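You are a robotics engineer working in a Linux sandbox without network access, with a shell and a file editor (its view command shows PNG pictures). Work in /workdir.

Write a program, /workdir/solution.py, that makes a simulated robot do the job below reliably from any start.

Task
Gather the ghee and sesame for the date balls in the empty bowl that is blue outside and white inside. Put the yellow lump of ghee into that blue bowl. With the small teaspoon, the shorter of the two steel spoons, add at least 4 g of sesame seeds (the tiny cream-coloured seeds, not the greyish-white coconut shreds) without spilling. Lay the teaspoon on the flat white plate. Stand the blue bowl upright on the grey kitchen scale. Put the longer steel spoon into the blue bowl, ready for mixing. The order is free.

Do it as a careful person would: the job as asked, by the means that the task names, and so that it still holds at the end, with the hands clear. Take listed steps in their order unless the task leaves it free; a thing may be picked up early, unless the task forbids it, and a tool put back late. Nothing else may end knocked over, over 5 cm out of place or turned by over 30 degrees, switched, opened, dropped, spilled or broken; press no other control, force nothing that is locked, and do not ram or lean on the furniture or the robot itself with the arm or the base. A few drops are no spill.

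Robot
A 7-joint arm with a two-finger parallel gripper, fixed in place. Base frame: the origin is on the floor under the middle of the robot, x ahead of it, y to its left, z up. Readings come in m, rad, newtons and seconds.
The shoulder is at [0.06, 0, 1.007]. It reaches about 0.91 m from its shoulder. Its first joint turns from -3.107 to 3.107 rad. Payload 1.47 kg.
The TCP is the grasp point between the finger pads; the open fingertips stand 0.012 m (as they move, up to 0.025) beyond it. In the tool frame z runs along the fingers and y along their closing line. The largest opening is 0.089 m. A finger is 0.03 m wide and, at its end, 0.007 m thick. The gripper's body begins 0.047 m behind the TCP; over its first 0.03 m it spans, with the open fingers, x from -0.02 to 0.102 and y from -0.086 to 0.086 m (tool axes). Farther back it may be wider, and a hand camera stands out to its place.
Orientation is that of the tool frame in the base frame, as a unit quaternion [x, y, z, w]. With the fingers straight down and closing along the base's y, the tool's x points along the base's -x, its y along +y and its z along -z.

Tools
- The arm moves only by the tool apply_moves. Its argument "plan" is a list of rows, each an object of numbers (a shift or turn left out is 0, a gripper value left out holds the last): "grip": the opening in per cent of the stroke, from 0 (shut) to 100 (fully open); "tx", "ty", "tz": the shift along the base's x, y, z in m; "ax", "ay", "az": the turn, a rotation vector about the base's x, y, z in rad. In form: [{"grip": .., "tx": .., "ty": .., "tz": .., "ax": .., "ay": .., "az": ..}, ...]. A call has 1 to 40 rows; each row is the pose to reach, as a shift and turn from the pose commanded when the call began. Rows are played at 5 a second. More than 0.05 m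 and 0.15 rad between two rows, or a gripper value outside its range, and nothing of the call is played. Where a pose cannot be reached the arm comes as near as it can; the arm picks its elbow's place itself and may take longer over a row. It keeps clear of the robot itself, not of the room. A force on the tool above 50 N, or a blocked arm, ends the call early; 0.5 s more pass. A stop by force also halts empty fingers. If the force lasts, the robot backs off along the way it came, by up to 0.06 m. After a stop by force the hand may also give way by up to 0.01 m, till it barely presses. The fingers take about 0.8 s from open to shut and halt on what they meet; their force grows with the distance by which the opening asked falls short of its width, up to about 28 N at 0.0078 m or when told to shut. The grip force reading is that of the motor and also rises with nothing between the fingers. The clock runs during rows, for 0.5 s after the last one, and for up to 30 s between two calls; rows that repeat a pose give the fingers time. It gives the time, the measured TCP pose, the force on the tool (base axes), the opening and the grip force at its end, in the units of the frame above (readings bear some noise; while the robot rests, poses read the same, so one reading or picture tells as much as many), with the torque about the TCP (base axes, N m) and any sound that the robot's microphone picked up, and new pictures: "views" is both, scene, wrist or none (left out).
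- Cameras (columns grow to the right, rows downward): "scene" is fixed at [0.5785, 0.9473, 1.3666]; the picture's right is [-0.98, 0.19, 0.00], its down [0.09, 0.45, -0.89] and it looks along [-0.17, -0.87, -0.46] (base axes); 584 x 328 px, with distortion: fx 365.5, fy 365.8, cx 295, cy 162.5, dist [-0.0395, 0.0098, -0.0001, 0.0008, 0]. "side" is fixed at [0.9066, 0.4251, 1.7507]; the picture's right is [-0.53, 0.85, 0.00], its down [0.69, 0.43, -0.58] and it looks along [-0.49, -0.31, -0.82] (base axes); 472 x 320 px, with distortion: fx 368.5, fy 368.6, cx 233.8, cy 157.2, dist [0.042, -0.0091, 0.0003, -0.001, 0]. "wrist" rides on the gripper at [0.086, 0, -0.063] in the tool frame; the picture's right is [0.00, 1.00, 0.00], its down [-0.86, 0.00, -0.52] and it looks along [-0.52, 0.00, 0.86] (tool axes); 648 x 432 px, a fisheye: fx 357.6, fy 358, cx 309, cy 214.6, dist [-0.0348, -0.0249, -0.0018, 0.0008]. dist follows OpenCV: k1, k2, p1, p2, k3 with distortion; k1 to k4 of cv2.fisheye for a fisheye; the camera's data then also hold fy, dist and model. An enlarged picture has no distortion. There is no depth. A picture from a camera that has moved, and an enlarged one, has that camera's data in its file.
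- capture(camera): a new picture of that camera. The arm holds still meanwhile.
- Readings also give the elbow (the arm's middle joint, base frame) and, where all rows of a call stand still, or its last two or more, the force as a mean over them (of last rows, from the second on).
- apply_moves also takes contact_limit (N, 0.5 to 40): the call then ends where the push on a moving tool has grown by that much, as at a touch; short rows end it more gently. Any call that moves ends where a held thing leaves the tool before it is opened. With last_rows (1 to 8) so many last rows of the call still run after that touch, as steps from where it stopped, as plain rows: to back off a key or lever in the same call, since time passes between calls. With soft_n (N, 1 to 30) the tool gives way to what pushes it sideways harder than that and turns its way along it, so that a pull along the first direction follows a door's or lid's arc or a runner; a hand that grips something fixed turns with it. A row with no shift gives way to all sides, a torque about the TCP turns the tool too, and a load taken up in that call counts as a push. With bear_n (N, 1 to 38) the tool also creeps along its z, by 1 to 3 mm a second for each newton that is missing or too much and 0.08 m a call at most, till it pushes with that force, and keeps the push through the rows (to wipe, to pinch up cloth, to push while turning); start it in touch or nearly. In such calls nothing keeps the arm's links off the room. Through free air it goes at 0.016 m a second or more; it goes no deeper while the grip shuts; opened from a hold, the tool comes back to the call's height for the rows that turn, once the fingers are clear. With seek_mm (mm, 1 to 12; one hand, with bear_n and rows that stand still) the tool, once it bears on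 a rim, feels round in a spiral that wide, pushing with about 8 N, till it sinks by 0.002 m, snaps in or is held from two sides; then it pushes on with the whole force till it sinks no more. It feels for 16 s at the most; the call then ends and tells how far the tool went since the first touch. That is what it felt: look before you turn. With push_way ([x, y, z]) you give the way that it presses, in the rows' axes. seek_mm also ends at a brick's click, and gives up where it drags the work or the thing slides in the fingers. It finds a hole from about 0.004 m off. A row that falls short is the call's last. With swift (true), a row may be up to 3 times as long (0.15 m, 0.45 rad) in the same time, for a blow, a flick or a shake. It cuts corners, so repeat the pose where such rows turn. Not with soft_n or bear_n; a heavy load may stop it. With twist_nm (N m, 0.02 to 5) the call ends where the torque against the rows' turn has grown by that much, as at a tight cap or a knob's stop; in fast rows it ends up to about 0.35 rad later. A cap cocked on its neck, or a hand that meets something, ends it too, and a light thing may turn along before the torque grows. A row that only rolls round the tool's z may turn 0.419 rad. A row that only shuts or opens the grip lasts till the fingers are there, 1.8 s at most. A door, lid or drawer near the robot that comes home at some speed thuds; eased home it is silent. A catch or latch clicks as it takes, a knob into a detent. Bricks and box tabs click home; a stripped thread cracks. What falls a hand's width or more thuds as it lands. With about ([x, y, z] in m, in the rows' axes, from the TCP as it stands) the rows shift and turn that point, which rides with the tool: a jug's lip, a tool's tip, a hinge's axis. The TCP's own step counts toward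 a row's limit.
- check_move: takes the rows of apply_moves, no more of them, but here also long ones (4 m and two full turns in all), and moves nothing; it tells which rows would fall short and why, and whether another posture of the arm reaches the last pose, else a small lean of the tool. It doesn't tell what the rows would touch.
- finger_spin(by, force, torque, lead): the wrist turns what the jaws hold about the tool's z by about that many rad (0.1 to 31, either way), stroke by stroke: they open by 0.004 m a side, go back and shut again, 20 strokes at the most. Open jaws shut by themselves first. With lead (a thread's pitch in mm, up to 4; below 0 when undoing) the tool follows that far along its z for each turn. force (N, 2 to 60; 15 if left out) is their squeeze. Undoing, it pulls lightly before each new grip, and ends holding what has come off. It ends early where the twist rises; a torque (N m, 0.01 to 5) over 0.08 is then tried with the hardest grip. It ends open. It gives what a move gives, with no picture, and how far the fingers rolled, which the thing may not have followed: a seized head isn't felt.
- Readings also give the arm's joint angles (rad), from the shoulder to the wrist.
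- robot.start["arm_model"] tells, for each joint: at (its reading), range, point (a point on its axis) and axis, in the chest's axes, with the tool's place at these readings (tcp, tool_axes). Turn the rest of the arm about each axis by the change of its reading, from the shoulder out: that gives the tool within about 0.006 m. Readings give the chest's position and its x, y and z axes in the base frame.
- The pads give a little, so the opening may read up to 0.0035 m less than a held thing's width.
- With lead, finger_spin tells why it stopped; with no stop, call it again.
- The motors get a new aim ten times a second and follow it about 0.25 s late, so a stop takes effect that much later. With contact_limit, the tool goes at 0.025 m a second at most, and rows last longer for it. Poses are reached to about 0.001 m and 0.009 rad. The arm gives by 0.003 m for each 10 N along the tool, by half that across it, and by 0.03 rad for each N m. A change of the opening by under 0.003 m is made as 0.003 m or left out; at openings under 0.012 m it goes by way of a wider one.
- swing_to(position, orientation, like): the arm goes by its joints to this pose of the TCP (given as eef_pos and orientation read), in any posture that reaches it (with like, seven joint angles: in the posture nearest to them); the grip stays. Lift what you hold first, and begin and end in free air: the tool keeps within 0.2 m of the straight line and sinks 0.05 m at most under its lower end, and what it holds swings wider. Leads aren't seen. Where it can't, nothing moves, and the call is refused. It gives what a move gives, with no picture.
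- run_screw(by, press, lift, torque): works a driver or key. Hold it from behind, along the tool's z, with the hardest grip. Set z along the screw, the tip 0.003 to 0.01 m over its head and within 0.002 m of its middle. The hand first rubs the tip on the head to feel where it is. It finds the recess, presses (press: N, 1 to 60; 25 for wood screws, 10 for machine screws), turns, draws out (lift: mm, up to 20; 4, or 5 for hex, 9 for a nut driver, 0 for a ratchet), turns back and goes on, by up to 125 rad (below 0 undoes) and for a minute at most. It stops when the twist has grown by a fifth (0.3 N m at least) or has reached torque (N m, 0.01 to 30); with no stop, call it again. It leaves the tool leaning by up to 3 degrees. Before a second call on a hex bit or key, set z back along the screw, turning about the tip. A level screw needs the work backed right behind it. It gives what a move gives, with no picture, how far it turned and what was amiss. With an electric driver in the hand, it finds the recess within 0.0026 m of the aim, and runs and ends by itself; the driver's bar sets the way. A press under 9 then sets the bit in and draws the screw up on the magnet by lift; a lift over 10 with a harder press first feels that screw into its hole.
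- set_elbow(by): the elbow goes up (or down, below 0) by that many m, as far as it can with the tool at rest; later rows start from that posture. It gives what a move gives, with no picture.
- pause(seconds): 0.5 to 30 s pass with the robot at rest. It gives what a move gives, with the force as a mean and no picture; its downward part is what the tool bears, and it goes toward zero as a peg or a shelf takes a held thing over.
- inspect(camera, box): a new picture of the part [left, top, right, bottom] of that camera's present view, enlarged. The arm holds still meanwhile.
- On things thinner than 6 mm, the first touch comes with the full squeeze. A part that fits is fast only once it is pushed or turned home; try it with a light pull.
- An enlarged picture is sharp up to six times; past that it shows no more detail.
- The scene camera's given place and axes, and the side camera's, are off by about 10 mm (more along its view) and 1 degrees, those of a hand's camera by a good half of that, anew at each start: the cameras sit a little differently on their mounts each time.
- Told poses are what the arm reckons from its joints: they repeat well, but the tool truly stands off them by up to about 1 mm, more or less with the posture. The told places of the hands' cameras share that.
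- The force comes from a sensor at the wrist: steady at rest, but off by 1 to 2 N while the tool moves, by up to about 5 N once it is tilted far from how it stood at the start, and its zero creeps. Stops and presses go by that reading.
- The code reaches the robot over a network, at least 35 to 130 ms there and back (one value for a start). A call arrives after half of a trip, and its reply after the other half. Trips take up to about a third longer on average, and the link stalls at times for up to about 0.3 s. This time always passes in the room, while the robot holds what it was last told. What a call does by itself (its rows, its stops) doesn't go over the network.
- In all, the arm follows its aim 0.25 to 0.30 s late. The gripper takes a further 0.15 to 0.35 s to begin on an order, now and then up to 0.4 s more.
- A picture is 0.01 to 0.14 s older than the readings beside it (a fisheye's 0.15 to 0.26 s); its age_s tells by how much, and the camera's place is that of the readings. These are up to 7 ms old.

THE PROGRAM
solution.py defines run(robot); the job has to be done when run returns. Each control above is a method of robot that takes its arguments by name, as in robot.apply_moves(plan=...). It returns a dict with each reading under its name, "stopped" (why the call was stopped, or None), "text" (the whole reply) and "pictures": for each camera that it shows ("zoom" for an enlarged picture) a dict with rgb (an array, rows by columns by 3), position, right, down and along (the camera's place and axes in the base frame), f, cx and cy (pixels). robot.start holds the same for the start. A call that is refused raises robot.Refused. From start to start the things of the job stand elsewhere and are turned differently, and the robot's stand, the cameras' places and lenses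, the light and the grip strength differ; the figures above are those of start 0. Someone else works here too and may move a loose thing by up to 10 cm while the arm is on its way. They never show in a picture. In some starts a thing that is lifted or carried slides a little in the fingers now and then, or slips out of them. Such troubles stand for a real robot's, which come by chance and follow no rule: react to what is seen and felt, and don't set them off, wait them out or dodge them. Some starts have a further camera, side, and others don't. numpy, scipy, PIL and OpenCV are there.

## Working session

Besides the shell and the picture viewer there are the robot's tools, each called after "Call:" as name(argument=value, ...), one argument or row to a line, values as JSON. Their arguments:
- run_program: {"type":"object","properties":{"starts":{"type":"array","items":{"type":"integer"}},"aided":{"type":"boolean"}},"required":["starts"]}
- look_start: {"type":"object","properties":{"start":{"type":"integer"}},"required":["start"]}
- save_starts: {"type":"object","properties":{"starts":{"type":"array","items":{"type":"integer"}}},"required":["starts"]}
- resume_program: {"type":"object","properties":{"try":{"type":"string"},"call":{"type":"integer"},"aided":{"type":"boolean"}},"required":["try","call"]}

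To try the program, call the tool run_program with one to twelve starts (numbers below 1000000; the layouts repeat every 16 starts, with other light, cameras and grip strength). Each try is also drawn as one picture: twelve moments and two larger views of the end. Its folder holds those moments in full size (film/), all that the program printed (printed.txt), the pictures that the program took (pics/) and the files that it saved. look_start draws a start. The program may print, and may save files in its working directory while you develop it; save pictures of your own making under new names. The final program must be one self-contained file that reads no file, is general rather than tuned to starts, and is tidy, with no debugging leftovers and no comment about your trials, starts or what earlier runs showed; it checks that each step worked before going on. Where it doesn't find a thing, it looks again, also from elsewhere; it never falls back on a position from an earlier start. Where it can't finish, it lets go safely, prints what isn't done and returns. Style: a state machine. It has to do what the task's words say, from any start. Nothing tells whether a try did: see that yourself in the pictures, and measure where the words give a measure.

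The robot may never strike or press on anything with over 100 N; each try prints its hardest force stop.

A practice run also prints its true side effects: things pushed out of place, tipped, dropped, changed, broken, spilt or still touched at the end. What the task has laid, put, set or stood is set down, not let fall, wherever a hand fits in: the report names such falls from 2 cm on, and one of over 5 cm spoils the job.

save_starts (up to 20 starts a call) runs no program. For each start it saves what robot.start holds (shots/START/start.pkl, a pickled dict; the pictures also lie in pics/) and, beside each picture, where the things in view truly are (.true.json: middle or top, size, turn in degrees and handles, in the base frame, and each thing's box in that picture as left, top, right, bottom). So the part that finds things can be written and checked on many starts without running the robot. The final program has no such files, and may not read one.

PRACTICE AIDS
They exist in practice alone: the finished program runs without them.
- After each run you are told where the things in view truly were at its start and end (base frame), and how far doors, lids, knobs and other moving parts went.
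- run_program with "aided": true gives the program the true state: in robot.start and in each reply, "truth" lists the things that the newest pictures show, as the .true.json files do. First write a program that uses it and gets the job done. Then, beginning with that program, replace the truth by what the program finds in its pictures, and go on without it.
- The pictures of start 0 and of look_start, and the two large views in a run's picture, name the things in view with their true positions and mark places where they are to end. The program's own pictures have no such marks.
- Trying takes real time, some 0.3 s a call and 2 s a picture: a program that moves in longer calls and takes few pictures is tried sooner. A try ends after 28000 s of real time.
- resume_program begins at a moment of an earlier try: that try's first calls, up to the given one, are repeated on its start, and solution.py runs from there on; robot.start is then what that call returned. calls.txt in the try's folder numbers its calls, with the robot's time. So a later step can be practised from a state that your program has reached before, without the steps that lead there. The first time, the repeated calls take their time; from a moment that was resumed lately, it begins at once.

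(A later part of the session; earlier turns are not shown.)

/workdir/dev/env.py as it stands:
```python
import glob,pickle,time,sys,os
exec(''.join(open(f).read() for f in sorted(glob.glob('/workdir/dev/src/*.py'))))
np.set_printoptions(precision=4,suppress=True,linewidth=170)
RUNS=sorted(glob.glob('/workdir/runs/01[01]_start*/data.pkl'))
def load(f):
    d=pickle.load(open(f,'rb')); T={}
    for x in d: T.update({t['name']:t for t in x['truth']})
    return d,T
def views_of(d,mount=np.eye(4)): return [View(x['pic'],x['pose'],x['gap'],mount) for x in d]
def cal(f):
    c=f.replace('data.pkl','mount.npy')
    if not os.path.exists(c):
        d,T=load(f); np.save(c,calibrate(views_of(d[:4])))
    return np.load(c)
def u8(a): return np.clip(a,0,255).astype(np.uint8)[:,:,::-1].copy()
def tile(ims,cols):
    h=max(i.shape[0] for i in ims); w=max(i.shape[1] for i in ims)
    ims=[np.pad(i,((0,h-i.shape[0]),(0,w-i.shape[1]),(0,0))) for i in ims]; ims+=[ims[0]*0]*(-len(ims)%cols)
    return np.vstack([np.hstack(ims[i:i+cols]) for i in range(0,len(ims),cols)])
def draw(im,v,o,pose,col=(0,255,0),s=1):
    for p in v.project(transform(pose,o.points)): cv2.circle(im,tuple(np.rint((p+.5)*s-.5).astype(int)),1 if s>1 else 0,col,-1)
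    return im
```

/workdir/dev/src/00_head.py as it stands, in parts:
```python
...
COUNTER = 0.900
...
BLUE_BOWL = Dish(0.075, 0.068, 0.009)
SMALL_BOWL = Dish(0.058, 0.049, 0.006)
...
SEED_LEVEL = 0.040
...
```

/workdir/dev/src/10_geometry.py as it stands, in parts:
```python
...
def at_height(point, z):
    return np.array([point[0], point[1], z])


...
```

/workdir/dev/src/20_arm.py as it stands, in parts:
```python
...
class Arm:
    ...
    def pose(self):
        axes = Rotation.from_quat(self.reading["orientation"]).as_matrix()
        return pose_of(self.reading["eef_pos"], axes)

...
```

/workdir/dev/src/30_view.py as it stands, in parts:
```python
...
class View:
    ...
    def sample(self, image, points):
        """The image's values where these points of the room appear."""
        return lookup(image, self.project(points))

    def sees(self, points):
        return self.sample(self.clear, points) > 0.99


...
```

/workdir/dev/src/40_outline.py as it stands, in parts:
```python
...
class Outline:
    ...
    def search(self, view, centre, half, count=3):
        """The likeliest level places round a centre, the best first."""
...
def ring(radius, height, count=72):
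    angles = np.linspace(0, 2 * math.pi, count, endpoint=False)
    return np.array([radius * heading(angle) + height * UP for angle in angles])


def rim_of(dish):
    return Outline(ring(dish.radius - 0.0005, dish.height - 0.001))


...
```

View /workdir/v/m.jpg

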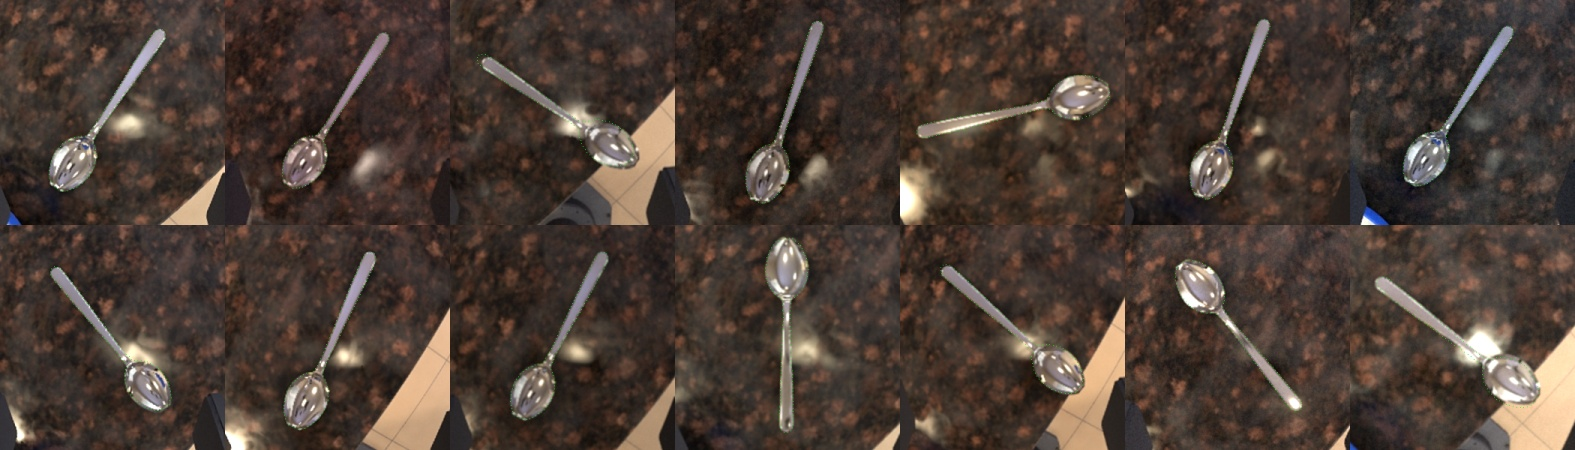

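```bash
cd /workdir && cat > dev/t3.py <<'E'
exec(open('/workdir/dev/env.py').read())
import collections
o=rim_of(SMALL_BOWL); stats=collections.defaultdict(list)
def disc(r,z,n=9): return np.vstack([ring(x,z,48) for x in np.linspace(r/n,r,n)])
for f in RUNS:
    d,T=load(f); V=views_of(d,cal(f)); c=np.array(T['sesame bowl']['centre'])
    for i in (0,1,2,3,5):
        v=V[i]
        for s in o.search(v,at_height(v.pose[:3,3],COUNTER),0.3 if i<4 else 0.13,count=9):
            if s.score<0.45: continue
            p=s.pose[:3,3]; P=p+disc(0.036,SEED_LEVEL); ok=v.sees(P)
            if ok.mean()<0.7: continue
            W=v.sample(v.rgb,p+np.vstack([ring(r,0.048) for r in (0.054,0.055,0.056)])); W=W[W.sum(1)>=np.percentile(W.sum(1),60)].mean(0)
            C=v.sample(v.rgb,P)[ok]/W; m=np.median(C,0); g=C.mean(1)
            stats[tuple(np.round((p-c)[:2]/0.04).astype(int))].append([m.mean(),(m[0]-m[2])/m.mean(),(m[0]-m[1])/m.mean(),np.percentile(g,10),np.median(np.linalg.norm(v.sample(v.slopes[0.8],P)[ok],axis=1)),*W])
for k,x in sorted(stats.items(),key=lambda kv:-len(kv[1]))[:12]:
    x=np.array(x); print(tuple(map(int,k)),len(x),' '.join(f'{n}[{a:.2f},{b:.2f}]' for n,a,b in zip(('lum','warm','red','p10','tex','R','G','B'),x.min(0),x.max(0))))
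print('blue')
b=rim_of(BLUE_BOWL)
for f in RUNS:
    d,T=load(f); V=views_of(d,cal(f)); s=''
    for i in (1,2,6):
        v=V[i]; p=b.search(v,at_height(T['cereal bowl']['centre'],COUNTER),0.02,1)[0].pose[:3,3]
        W=np.median(v.sample(v.rgb,p+ring(0.06,0.05)),0)
        C=np.array([v.sample(v.rgb,p+ring(r,0.067)) for r in np.arange(0.071,0.082,0.001)])/W
        bl=(C[...,2]-C[...,0]).max(0); s+=f' | {np.round(W)} {np.percentile(bl,[20,50,80]).round(2)}'
    v=V[5]; p=o.search(v,at_height(T['sesame bowl']['centre'],COUNTER),0.02,1)[0].pose[:3,3]
    W=np.median(v.sample(v.rgb,p+ring(0.054,0.047)),0); C=np.array([v.sample(v.rgb,p+ring(r,0.048)) for r in np.arange(0.054,0.065,0.001)])/W
    s+=f' | small {np.percentile((C[...,2]-C[...,0]).max(0),[20,50,80]).round(2)}'
    v=V[7]; p=at_height(T['ghee lump']['centre'],COUNTER); W=np.median(v.sample(v.rgb,p+ring(0.06,0.005)),0); C=v.sample(v.rgb,p+disc(0.02,0.03))/W
    s+=f' ghee {np.median(C,0).round(2)} {np.percentile((C[:,1]-C[:,2])/C[:,1],[5,50]).round(2)} {np.percentile((C[:,1])/C[:,0],[5,50]).round(2)}'
    print(s)
E
python3 dev/t3.py; grep -n "" runs/009_start21/printed.txt | cut -c1-170 | head -30
```

```text
(0, 0) 52 lum[0.94,1.11] warm[0.04,0.32] red[-0.01,0.10] p10[0.82,1.04] tex[0.00,0.02] R[158.68,254.23] G[149.94,253.36] B[137.48,248.80]
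(-2, 2) 49 lum[0.42,0.59] warm[0.66,0.86] red[0.32,0.46] p10[0.19,0.42] tex[0.09,0.15] R[151.94,247.64] G[138.88,242.00] B[125.43,240.47]
(3, -1) 42 lum[0.66,0.80] warm[0.10,0.19] red[0.03,0.07] p10[0.56,0.71] tex[0.03,0.06] R[154.17,253.95] G[147.04,253.31] B[142.98,248.84]
(-1, 5) 28 lum[0.52,0.62] warm[0.61,0.74] red[0.26,0.33] p10[0.35,0.47] tex[0.10,0.14] R[165.81,230.03] G[154.53,220.56] B[143.04,217.76]
(1, 7) 18 lum[0.63,0.71] warm[0.51,0.62] red[0.19,0.25] p10[0.42,0.55] tex[0.08,0.13] R[168.77,230.05] G[157.74,224.78] B[146.90,219.24]
(5, 1) 11 lum[0.78,0.91] warm[0.06,0.12] red[0.03,0.05] p10[0.32,0.45] tex[0.02,0.03] R[192.16,251.57] G[182.73,251.12] B[179.39,250.10]
(4, 6) 4 lum[0.33,0.35] warm[0.72,0.75] red[0.19,0.20] p10[0.22,0.27] tex[0.06,0.09] R[173.94,204.63] G[165.36,196.36] B[158.25,198.41]
(6, 4) 1 lum[0.88,0.88] warm[0.13,0.13] red[0.04,0.04] p10[0.84,0.84] tex[0.01,0.01] R[230.83,230.83] G[230.44,230.44] B[231.77,231.77]
blue
 | [192. 179. 160.] [0.15 0.22 0.28] | [224. 210. 193.] [0.16 0.18 0.23] | [193. 181. 168.] [0.19 0.22 0.25] | small [0.04 0.1  0.13] ghee [1.   0.91 0.48] [0.36 0.46] [0.85 0.9 ]
 | [189. 161. 150.] [0.02 0.16 0.28] | [203. 173. 170.] [0.12 0.15 0.24] | [217. 184. 179.] [0.17 0.19 0.23] | small [0.04 0.07 0.09] ghee [0.98 0.88 0.47] [0.37 0.46] [0.85 0.89]
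 | [200. 183. 163.] [0.16 0.22 0.26] | [203. 187. 173.] [0.15 0.18 0.22] | [197. 183. 168.] [0.19 0.21 0.22] | small [0.04 0.08 0.12] ghee [0.99 0.88 0.47] [0.38 0.47] [0.85 0.89]
 | [176. 160. 139.] [0.11 0.27 0.3 ] | [162. 147. 131.] [0.17 0.2  0.27] | [188. 172. 154.] [0.22 0.23 0.26] | small [0.05 0.08 0.11] ghee [0.99 0.9  0.49] [0.32 0.45] [0.84 0.91]
 | [214. 190. 154.] [0.03 0.24 0.32] | [240. 212. 180.] [0.16 0.22 0.25] | [244. 215. 184.] [0.21 0.23 0.26] | small [0.05 0.1  0.14] ghee [1.   0.92 0.53] [0.29 0.42] [0.84 0.93]
 | [211. 186. 167.] [0.   0.2  0.28] | [209. 189. 174.] [0.15 0.17 0.2 ] | [204. 184. 169.] [0.18 0.2  0.24] | small [0.03 0.1  0.15] ghee [0.99 0.88 0.46] [0.35 0.47] [0.84 0.89]
 | [192. 193. 194.] [0.1  0.17 0.26] | [203. 205. 202.] [0.17 0.19 0.22] | [187. 189. 188.] [0.21 0.23 0.25] | small [0.03 0.06 0.11] ghee [1.   0.89 0.48] [0.38 0.46] [0.85 0.89]
 | [215. 197. 183.] [0.   0.2  0.27] | [204. 188. 178.] [0.12 0.18 0.2 ] | [215. 201. 191.] [0.17 0.2  0.24] | small [0.03 0.09 0.15] ghee [0.99 0.9  0.51] [0.31 0.44] [0.84 0.91]
 | [223. 198. 173.] [0.   0.21 0.29] | [223. 197. 174.] [0.14 0.23 0.26] | [216. 190. 170.] [0.21 0.24 0.26] | small [-0.01  0.05  0.08] ghee [1.  0.9 0.5] [0.32 0.45] [0.8  0.91]
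 | [199. 179. 149.] [0.03 0.19 0.3 ] | [194. 173. 153.] [0.11 0.21 0.29] | [194. 172. 155.] [0.18 0.21 0.23] | small [0.05 0.11 0.18] ghee [0.99 0.89 0.47] [0.37 0.47] [0.84 0.9 ]
 | [218. 204. 181.] [0.07 0.21 0.25] | [227. 213. 193.] [0.14 0.17 0.25] | [234. 220. 204.] [0.17 0.19 0.23] | small [0.07 0.1  0.15] ghee [1.   0.9  0.49] [0.33 0.45] [0.83 0.9 ]
 | [220. 195. 165.] [0.   0.22 0.29] | [198. 175. 151.] [0.16 0.22 0.25] | [204. 179. 159.] [0.19 0.21 0.24] | small [0.05 0.14 0.2 ] ghee [1.   0.89 0.48] [0.33 0.46] [0.83 0.89]
 | [209. 186. 166.] [0.   0.22 0.29] | [219. 194. 176.] [0.18 0.21 0.23] | [232. 209. 193.] [0.18 0.21 0.23] | small [0.03 0.08 0.12] ghee [0.99 0.89 0.47] [0.35 0.47] [0.85 0.9 ]
 | [241. 231. 210.] [0.09 0.2  0.27] | [255. 254. 252.] [0.06 0.09 0.17] | [255. 254. 239.] [0.13 0.15 0.2 ] | small [0.07 0.09 0.11] ghee [1.   0.99 0.57] [0.22 0.42] [0.88 0.99]
1:posture [ 1.01 -0.2   0.    2.1   0.    1.24  1.79] 5.020163586797044e-08
2:down t 9.2 p [0.2837, 0.3536, 0.9331] F [0.0, 0.0, 0.3] M [0.01, 0.0, 0.0] gap 0.0888 gf 0.1 q [0.958, -0.133, 0.047, 2.29, 0.007, 0.981, 1.784] stop None
3:0.07 t 10.7 p [0.2839, 0.3536, 0.9333] F [0.1, -0.2, 0.5] M [0.04, 0.01, 0.0] gap 0.07 gf 0.0 q [0.958, -0.131, 0.044, 2.285, 0.016, 0.986, 1.775] stop None
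4:0.0668 t 12.1 p [0.2838, 0.3536, 0.9333] F [0.0, -0.1, 0.5] M [0.02, 0.0, 0.0] gap 0.0668 gf 0.1 q [0.958, -0.131, 0.044, 2.285, 0.016, 0.986, 1.775] stop None
5:0.0636 t 13.5 p [0.2838, 0.3536, 0.9333] F [0.0, -0.1, 0.5] M [0.03, 0.0, 0.01] gap 0.064 gf 0.0 q [0.958, -0.131, 0.044, 2.285, 0.016, 0.986, 1.775] stop None
6:0.0604 t 14.9 p [0.2838, 0.3536, 0.9333] F [0.1, -0.2, 0.5] M [0.03, 0.01, 0.01] gap 0.0601 gf 0.0 q [0.958, -0.131, 0.044, 2.285, 0.016, 0.986, 1.775] stop None
7:0.0572 t 16.3 p [0.2838, 0.3536, 0.9333] F [0.0, -0.2, 0.5] M [0.03, 0.0, 0.0] gap 0.0568 gf 0.0 q [0.958, -0.131, 0.044, 2.285, 0.016, 0.986, 1.775] stop None
8:0.054 t 17.7 p [0.2838, 0.3536, 0.9333] F [-0.1, -0.2, 0.6] M [0.03, 0.0, 0.0] gap 0.054 gf 0.2 q [0.958, -0.131, 0.044, 2.285, 0.016, 0.986, 1.775] stop None
9:0.0508 t 19.1 p [0.2838, 0.3535, 0.933] F [-0.3, 0.1, 0.0] M [-0.01, -0.05, 0.01] gap 0.054 gf 0.8 q [0.958, -0.129, 0.044, 2.286, 0.017, 0.986, 1.775] stop None
10:0.0476 t 20.0 p [0.2838, 0.3535, 0.933] F [-0.2, 0.2, 0.3] M [-0.01, -0.04, 0.0] gap 0.048 gf 0.3 q [0.958, -0.129, 0.044, 2.286, 0.017, 0.986, 1.775] stop None
11:0.0444 t 21.8 p [0.2839, 0.3536, 0.9333] F [-0.2, 0.1, 0.7] M [-0.01, -0.03, 0.01] gap 0.0448 gf 2.8 q [0.958, -0.131, 0.044, 2.285, 0.017, 0.986, 1.775] stop None
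12:0.0412 t 23.1 p [0.2838, 0.3535, 0.9334] F [-0.3, 0.0, 1.2] M [-0.01, -0.03, 0.01] gap 0.042 gf 5.9 q [0.958, -0.131, 0.044, 2.285, 0.017, 0.988, 1.775] stop None
13:lift t 25.1 p [0.2841, 0.3535, 1.013] F [-0.2, 0.0, -0.4] M [-0.01, -0.03, 0.0] gap 0.042 gf 2.1 q [1.021, -0.197, -0.019, 2.119, 0.005, 1.22, 1.785] stop None
14:{'name': 'ghee lump', 'centre': [0.284, 0.354, 0.999], 'corners': [[0.311, 0.356, 1.003], [0.277, 0.382, 0.997], [0.252, 0.357, 0.995], [0.289, 0.326, 0.996]], 'top_z'
15:over t 27.9 p [0.3963, 0.1348, 1.0153] F [0.0, 0.2, -0.2] M [-0.03, -0.01, 0.01] gap 0.042 gf 2.7 q [0.784, -0.415, -0.344, 2.281, -0.141, 1.258, 1.295] stop None
16:in t 32.0 p [0.3966, 0.1345, 0.941] F [-0.4, -0.1, 0.2] M [0.0, -0.01, -0.01] gap 0.042 gf 2.7 q [0.759, -0.354, -0.356, 2.452, -0.134, 1.026, 1.278] stop stopped in r
17:open t 33.6 p [0.3964, 0.1347, 0.9415] F [-1.3, 0.4, 1.8] M [0.02, 0.0, -0.01] gap 0.0575 gf 0.1 q [0.759, -0.356, -0.356, 2.45, -0.134, 1.028, 1.278] stop None
18:up t 35.5 p [0.3965, 0.1339, 1.0588] F [0.2, -0.2, 0.0] M [0.03, 0.02, 0.0] gap 0.058 gf 0.0 q [0.737, -0.419, -0.293, 2.168, -0.113, 1.377, 1.274] stop None
19:{'name': 'ghee lump', 'centre': [0.395, 0.138, 0.922], 'corners': [[0.422, 0.14, 0.926], [0.388, 0.167, 0.919], [0.363, 0.141, 0.918], [0.399, 0.11, 0.92]], 'top_z': 0
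20:posture [ 0.43 -1.08 -0.    2.7  -0.    1.22  1.57] 4.306113660316868e-07
21:at rim t 42.5 p [0.318, 0.1167, 0.9636] F [-0.4, 0.1, 0.6] M [-0.01, -0.03, -0.01] gap 0.0308 gf 0.0 q [0.387, -0.976, 0.035, 2.88, 0.042, 0.93, 1.532] stop None
22:shut t 44.0 p [0.318, 0.1165, 0.9636] F [-0.1, -0.6, 0.6] M [0.01, -0.02, -0.07] gap 0.0127 gf 27.6 q [0.387, -0.977, 0.035, 2.882, 0.042, 0.929, 1.532] stop None
23:lift t 45.8 p [0.3184, 0.1174, 1.0248] F [0.0, -0.3, -3.5] M [-0.07, 0.28, 0.01] gap 0.0127 gf 28.5 q [0.393, -0.974, 0.023, 2.702, 0.03, 1.112, 1.545] stop None
24:{'name': 'cereal bowl', 'centre': [0.386, 0.148, 0.994], 'size': [0.15, 0.148, 0.068], 'yaw': -114.0, 'tilt': 1, 'foot_top_z': [0.958, 1.03]}
25:over t 49.9 p [0.3569, 0.5682, 1.0245] F [-0.3, 0.0, -2.7] M [-0.24, 0.09, -0.01] gap 0.0127 gf 27.5 q [0.695, 0.356, 0.476, 1.559, -0.211, 0.955, 1.693] stop None
26:over t 51.2 p [0.3567, 0.5677, 0.9937] F [-0.2, 0.2, -3.4] M [-0.29, 0.1, -0.01] gap 0.0127 gf 28.5 q [0.695, 0.37, 0.468, 1.628, -0.22, 0.874, 1.705] stop None
27:down t 53.3 p [0.3567, 0.5674, 0.982] F [0.0, -0.1, -1.2] M [-0.07, 0.02, 0.0] gap 0.0127 gf 28.1 q [0.695, 0.375, 0.463, 1.656, -0.225, 0.838, 1.709] stop stopped in 
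28:[0.35654505 0.5679287  0.98219067]
29:free t 56.0 p [0.3435, 0.5439, 1.0683] F [0.0, -0.1, 0.4] M [-0.01, 0.0, 0.01] gap 0.0312 gf 0.0 q [0.668, 0.243, 0.487, 1.578, -0.145, 1.042, 1.66] stop None
30:{'name': 'cereal bowl', 'centre': [0.391, 0.634, 0.952], 'size': [0.15, 0.148, 0.068], 'yaw': -76.0, 'tilt': 0, 'foot_top_z': [0.918, 0.986]}
```

```bash
cd /workdir && python3 - <<'E'
exec(open('/workdir/dev/env.py').read())
d,T=load(RUNS[-1])
cv2.imwrite('v/m.jpg',tile([cv2.resize(u8(d[i]['pic']['rgb']),None,fx=.8,fy=.8,interpolation=cv2.INTER_AREA) for i in (2,5,7)],3))
for f in RUNS:
    d,T=load(f); print([int(np.percentile(x['pic']['rgb'].mean(2),50)) for x in d],[int(np.percentile(x['pic']['rgb'].mean(2),98)) for x in d])
E
```

```text
[44, 45, 57, 50, 47, 43, 43, 46, 47, 43] [221, 225, 226, 208, 224, 209, 212, 242, 223, 221]
[44, 42, 48, 41, 37, 41, 50, 46, 41, 35] [220, 213, 200, 169, 177, 196, 228, 239, 199, 193]
[44, 48, 52, 47, 44, 41, 44, 45, 42, 42] [215, 231, 205, 191, 198, 197, 221, 231, 198, 213]
[38, 38, 36, 36, 33, 42, 42, 35, 37, 35] [187, 181, 158, 156, 170, 193, 197, 177, 188, 174]
[47, 52, 67, 53, 44, 49, 64, 47, 51, 40] [217, 233, 222, 205, 215, 212, 246, 228, 216, 189]
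[42, 51, 55, 54, 39, 43, 45, 38, 40, 38] [206, 236, 208, 220, 195, 202, 217, 202, 188, 195]
[45, 50, 54, 50, 42, 49, 47, 48, 47, 44] [226, 239, 221, 203, 200, 229, 222, 248, 232, 239]
[50, 53, 61, 57, 45, 47, 56, 54, 45, 43] [243, 234, 218, 220, 213, 210, 244, 250, 223, 227]
[46, 52, 59, 57, 47, 43, 57, 53, 51, 45] [227, 242, 217, 218, 150, 205, 231, 251, 220, 222]
[38, 44, 49, 45, 36, 39, 42, 42, 41, 37] [192, 215, 190, 196, 161, 186, 211, 217, 175, 196]
[53, 53, 62, 53, 46, 50, 56, 56, 52, 47] [241, 235, 224, 219, 218, 221, 249, 254, 235, 218]
[45, 50, 57, 47, 44, 40, 46, 49, 47, 42] [226, 230, 207, 190, 158, 190, 217, 238, 216, 222]
[46, 50, 56, 56, 46, 44, 57, 46, 43, 43] [234, 234, 208, 210, 180, 207, 238, 238, 203, 217]
[57, 63, 92, 74, 57, 61, 75, 64, 59, 56] [252, 252, 255, 249, 229, 244, 255, 255, 242, 245]
```

View /workdir/v/m.jpg

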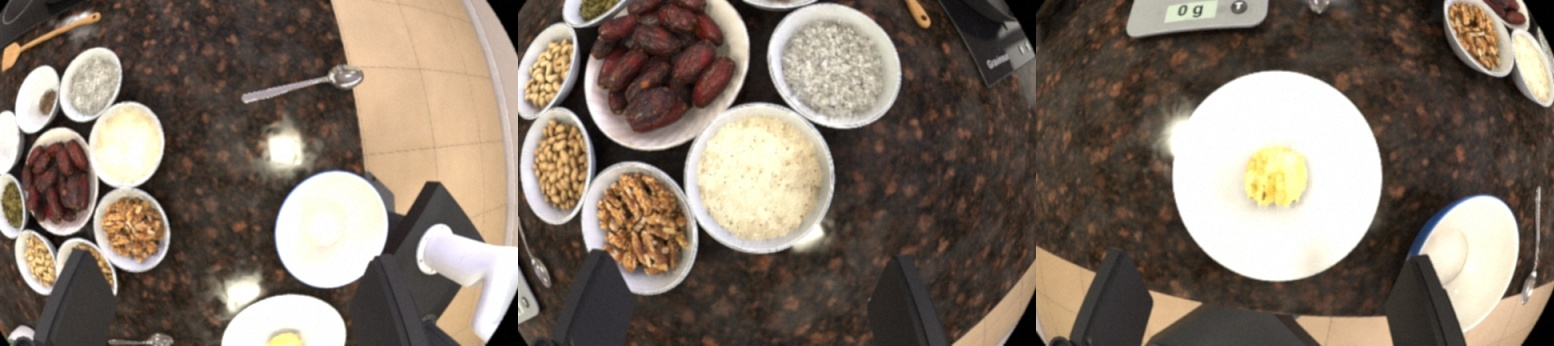

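```bash
cd /workdir && python3 - <<'E'
import pickle
s=pickle.load(open('shots/0/start.pkl','rb'))
print(s['arm_model']['range'])
E
cat dev/e3.py | head -70; cat dev/e4.py | sed -n 20,60p
```

```text
[[-3.05433, 3.05433], [-2.02458, 2.05949], [-3.05433, 3.05433], [-0.05236, 3.15905], [-3.05433, 3.05433], [-1.65806, 3.10669], [-3.05433, 3.05433]]
def run(robot):
    A = Arm(robot); K = Kin(robot.start); T = truth(robot.start)
    G = grab_tea(A, K, T["teaspoon"], beta=0.15)
    A.move(A.p+[0,0,0.085], step=0.02)
    S = np.array(T['sesame bowl']['centre']); B = np.array(T['cereal bowl']['centre'])
    yaw = -1.1; d = heading(yaw); zs = 0.94; D = math.radians
    def key(s, z, th): return [S[0]+s*d[0], S[1]+s*d[1], zs+z, yaw, D(th), 0]
    cam = robot.start['pictures']['scene']
    def look(tag, P):
        A.note(tag); A.shot(tag); zoom_at(A, tag+'s', P, 36, 'scene', cam)
    k0 = key(0.02, 0.055, -4)
    A.move(*split(spoon_frame(k0[:3], *k0[3:]) @ G), step=0.03); look('over', S+[0,0,0.04])
    for it in range(3):
        ks = [k0, key(-0.018, 0.02, 40), key(-0.018, 0.006, 40)]
        A.follow(path(ks, G, 0.015, 0.1))
        ks = [ks[-1], key(0.002,-0.014,38), key(0.018,-0.018,30)]
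        A.follow(path(ks, G, 0.004, 0.04)); look(f'in{it}', S+[0,0,0.02])
        ks = [ks[-1], key(0.028,-0.010,22), key(0.028,0.002,13), key(0.026,0.017,3), key(0.024,0.03,-4)]
        A.follow(path(ks, G, 0.004, 0.04)); look(f'out{it}', S+[0,0,0.04])
        A.zoom(f'z{it}', [229,0,389,160])
        kb = [B[0]+0.015*d[0], B[1]+0.015*d[1], 0.995, yaw, D(-4), 0]
        A.follow(path([ks[-1], k0, kb], G, 0.012, 0.05)); look(f'carry{it}', B+[0,0,0.04])
        kc = [B[0]+0.02*d[0], B[1]+0.02*d[1], 0.955, yaw, D(35), 0]
        kd = [B[0]+0.0*d[0], B[1]+0.0*d[1], 0.962, yaw, D(65), 0]
        A.follow(path([kb, kc, kd], G, 0.008, 0.08)); look(f'dump{it}', B)
        A.follow(path([kd, kc, kb], G, 0.02, 0.12)); A.shot(f'after{it}')
        A.follow(path([kb, k0], G, 0.03, 0.12))
    zoom_at(A, 'disp', disp+[0.03,0.03,0], 90)
def run(robot):
    A = Arm(robot); K = Kin(robot.start); T = truth(robot.start)
    cam = robot.start['pictures']['scene']
    def look(tag, P): zoom_at(A, tag+'s', P, 36, 'scene', cam)
    g = np.array(T['ghee lump']['centre']); B = np.array(T['cereal bowl']['centre']); P = np.array(T['kitchen scale pan']['top'])
    R = tool(math.radians(45)+math.pi/2)
    swing(A, K, np.array([g[0], g[1], 1.02]), R)
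    A.move([g[0], g[1], 0.933], R, step=0.01, contact_limit=5); A.note('down')
    for gap in np.arange(0.070, 0.035, -0.0032):
        A.grip(gap/0.0889*100); A.note(round(gap, 4))
        if A.last['grip_force'] > 3: break
    look('ghee', g)
    A.move(A.p+[0,0,0.08], step=0.015); A.note('lift'); look('ghee2', g+[0,0,0.08]); print(truth(A.shot('x')).get('ghee lump'))
    t = B + 0.018*R[:,0]
    A.move([t[0], t[1], 1.015], step=0.03); A.note('over')
    A.move([t[0], t[1], 0.925], step=0.005, contact_limit=1.5); A.note('in'); look('gheein', B)
    A.grip((A.last['finger_gap']+0.016)/0.0889*100); A.note('open')
    A.move([t[0], t[1], 1.06], step=0.02); A.note('up'); print(truth(A.shot('x')).get('ghee lump'))
    bowl_to_scale(A, K, B, P, look)
    read_scale(A, K, P)
```

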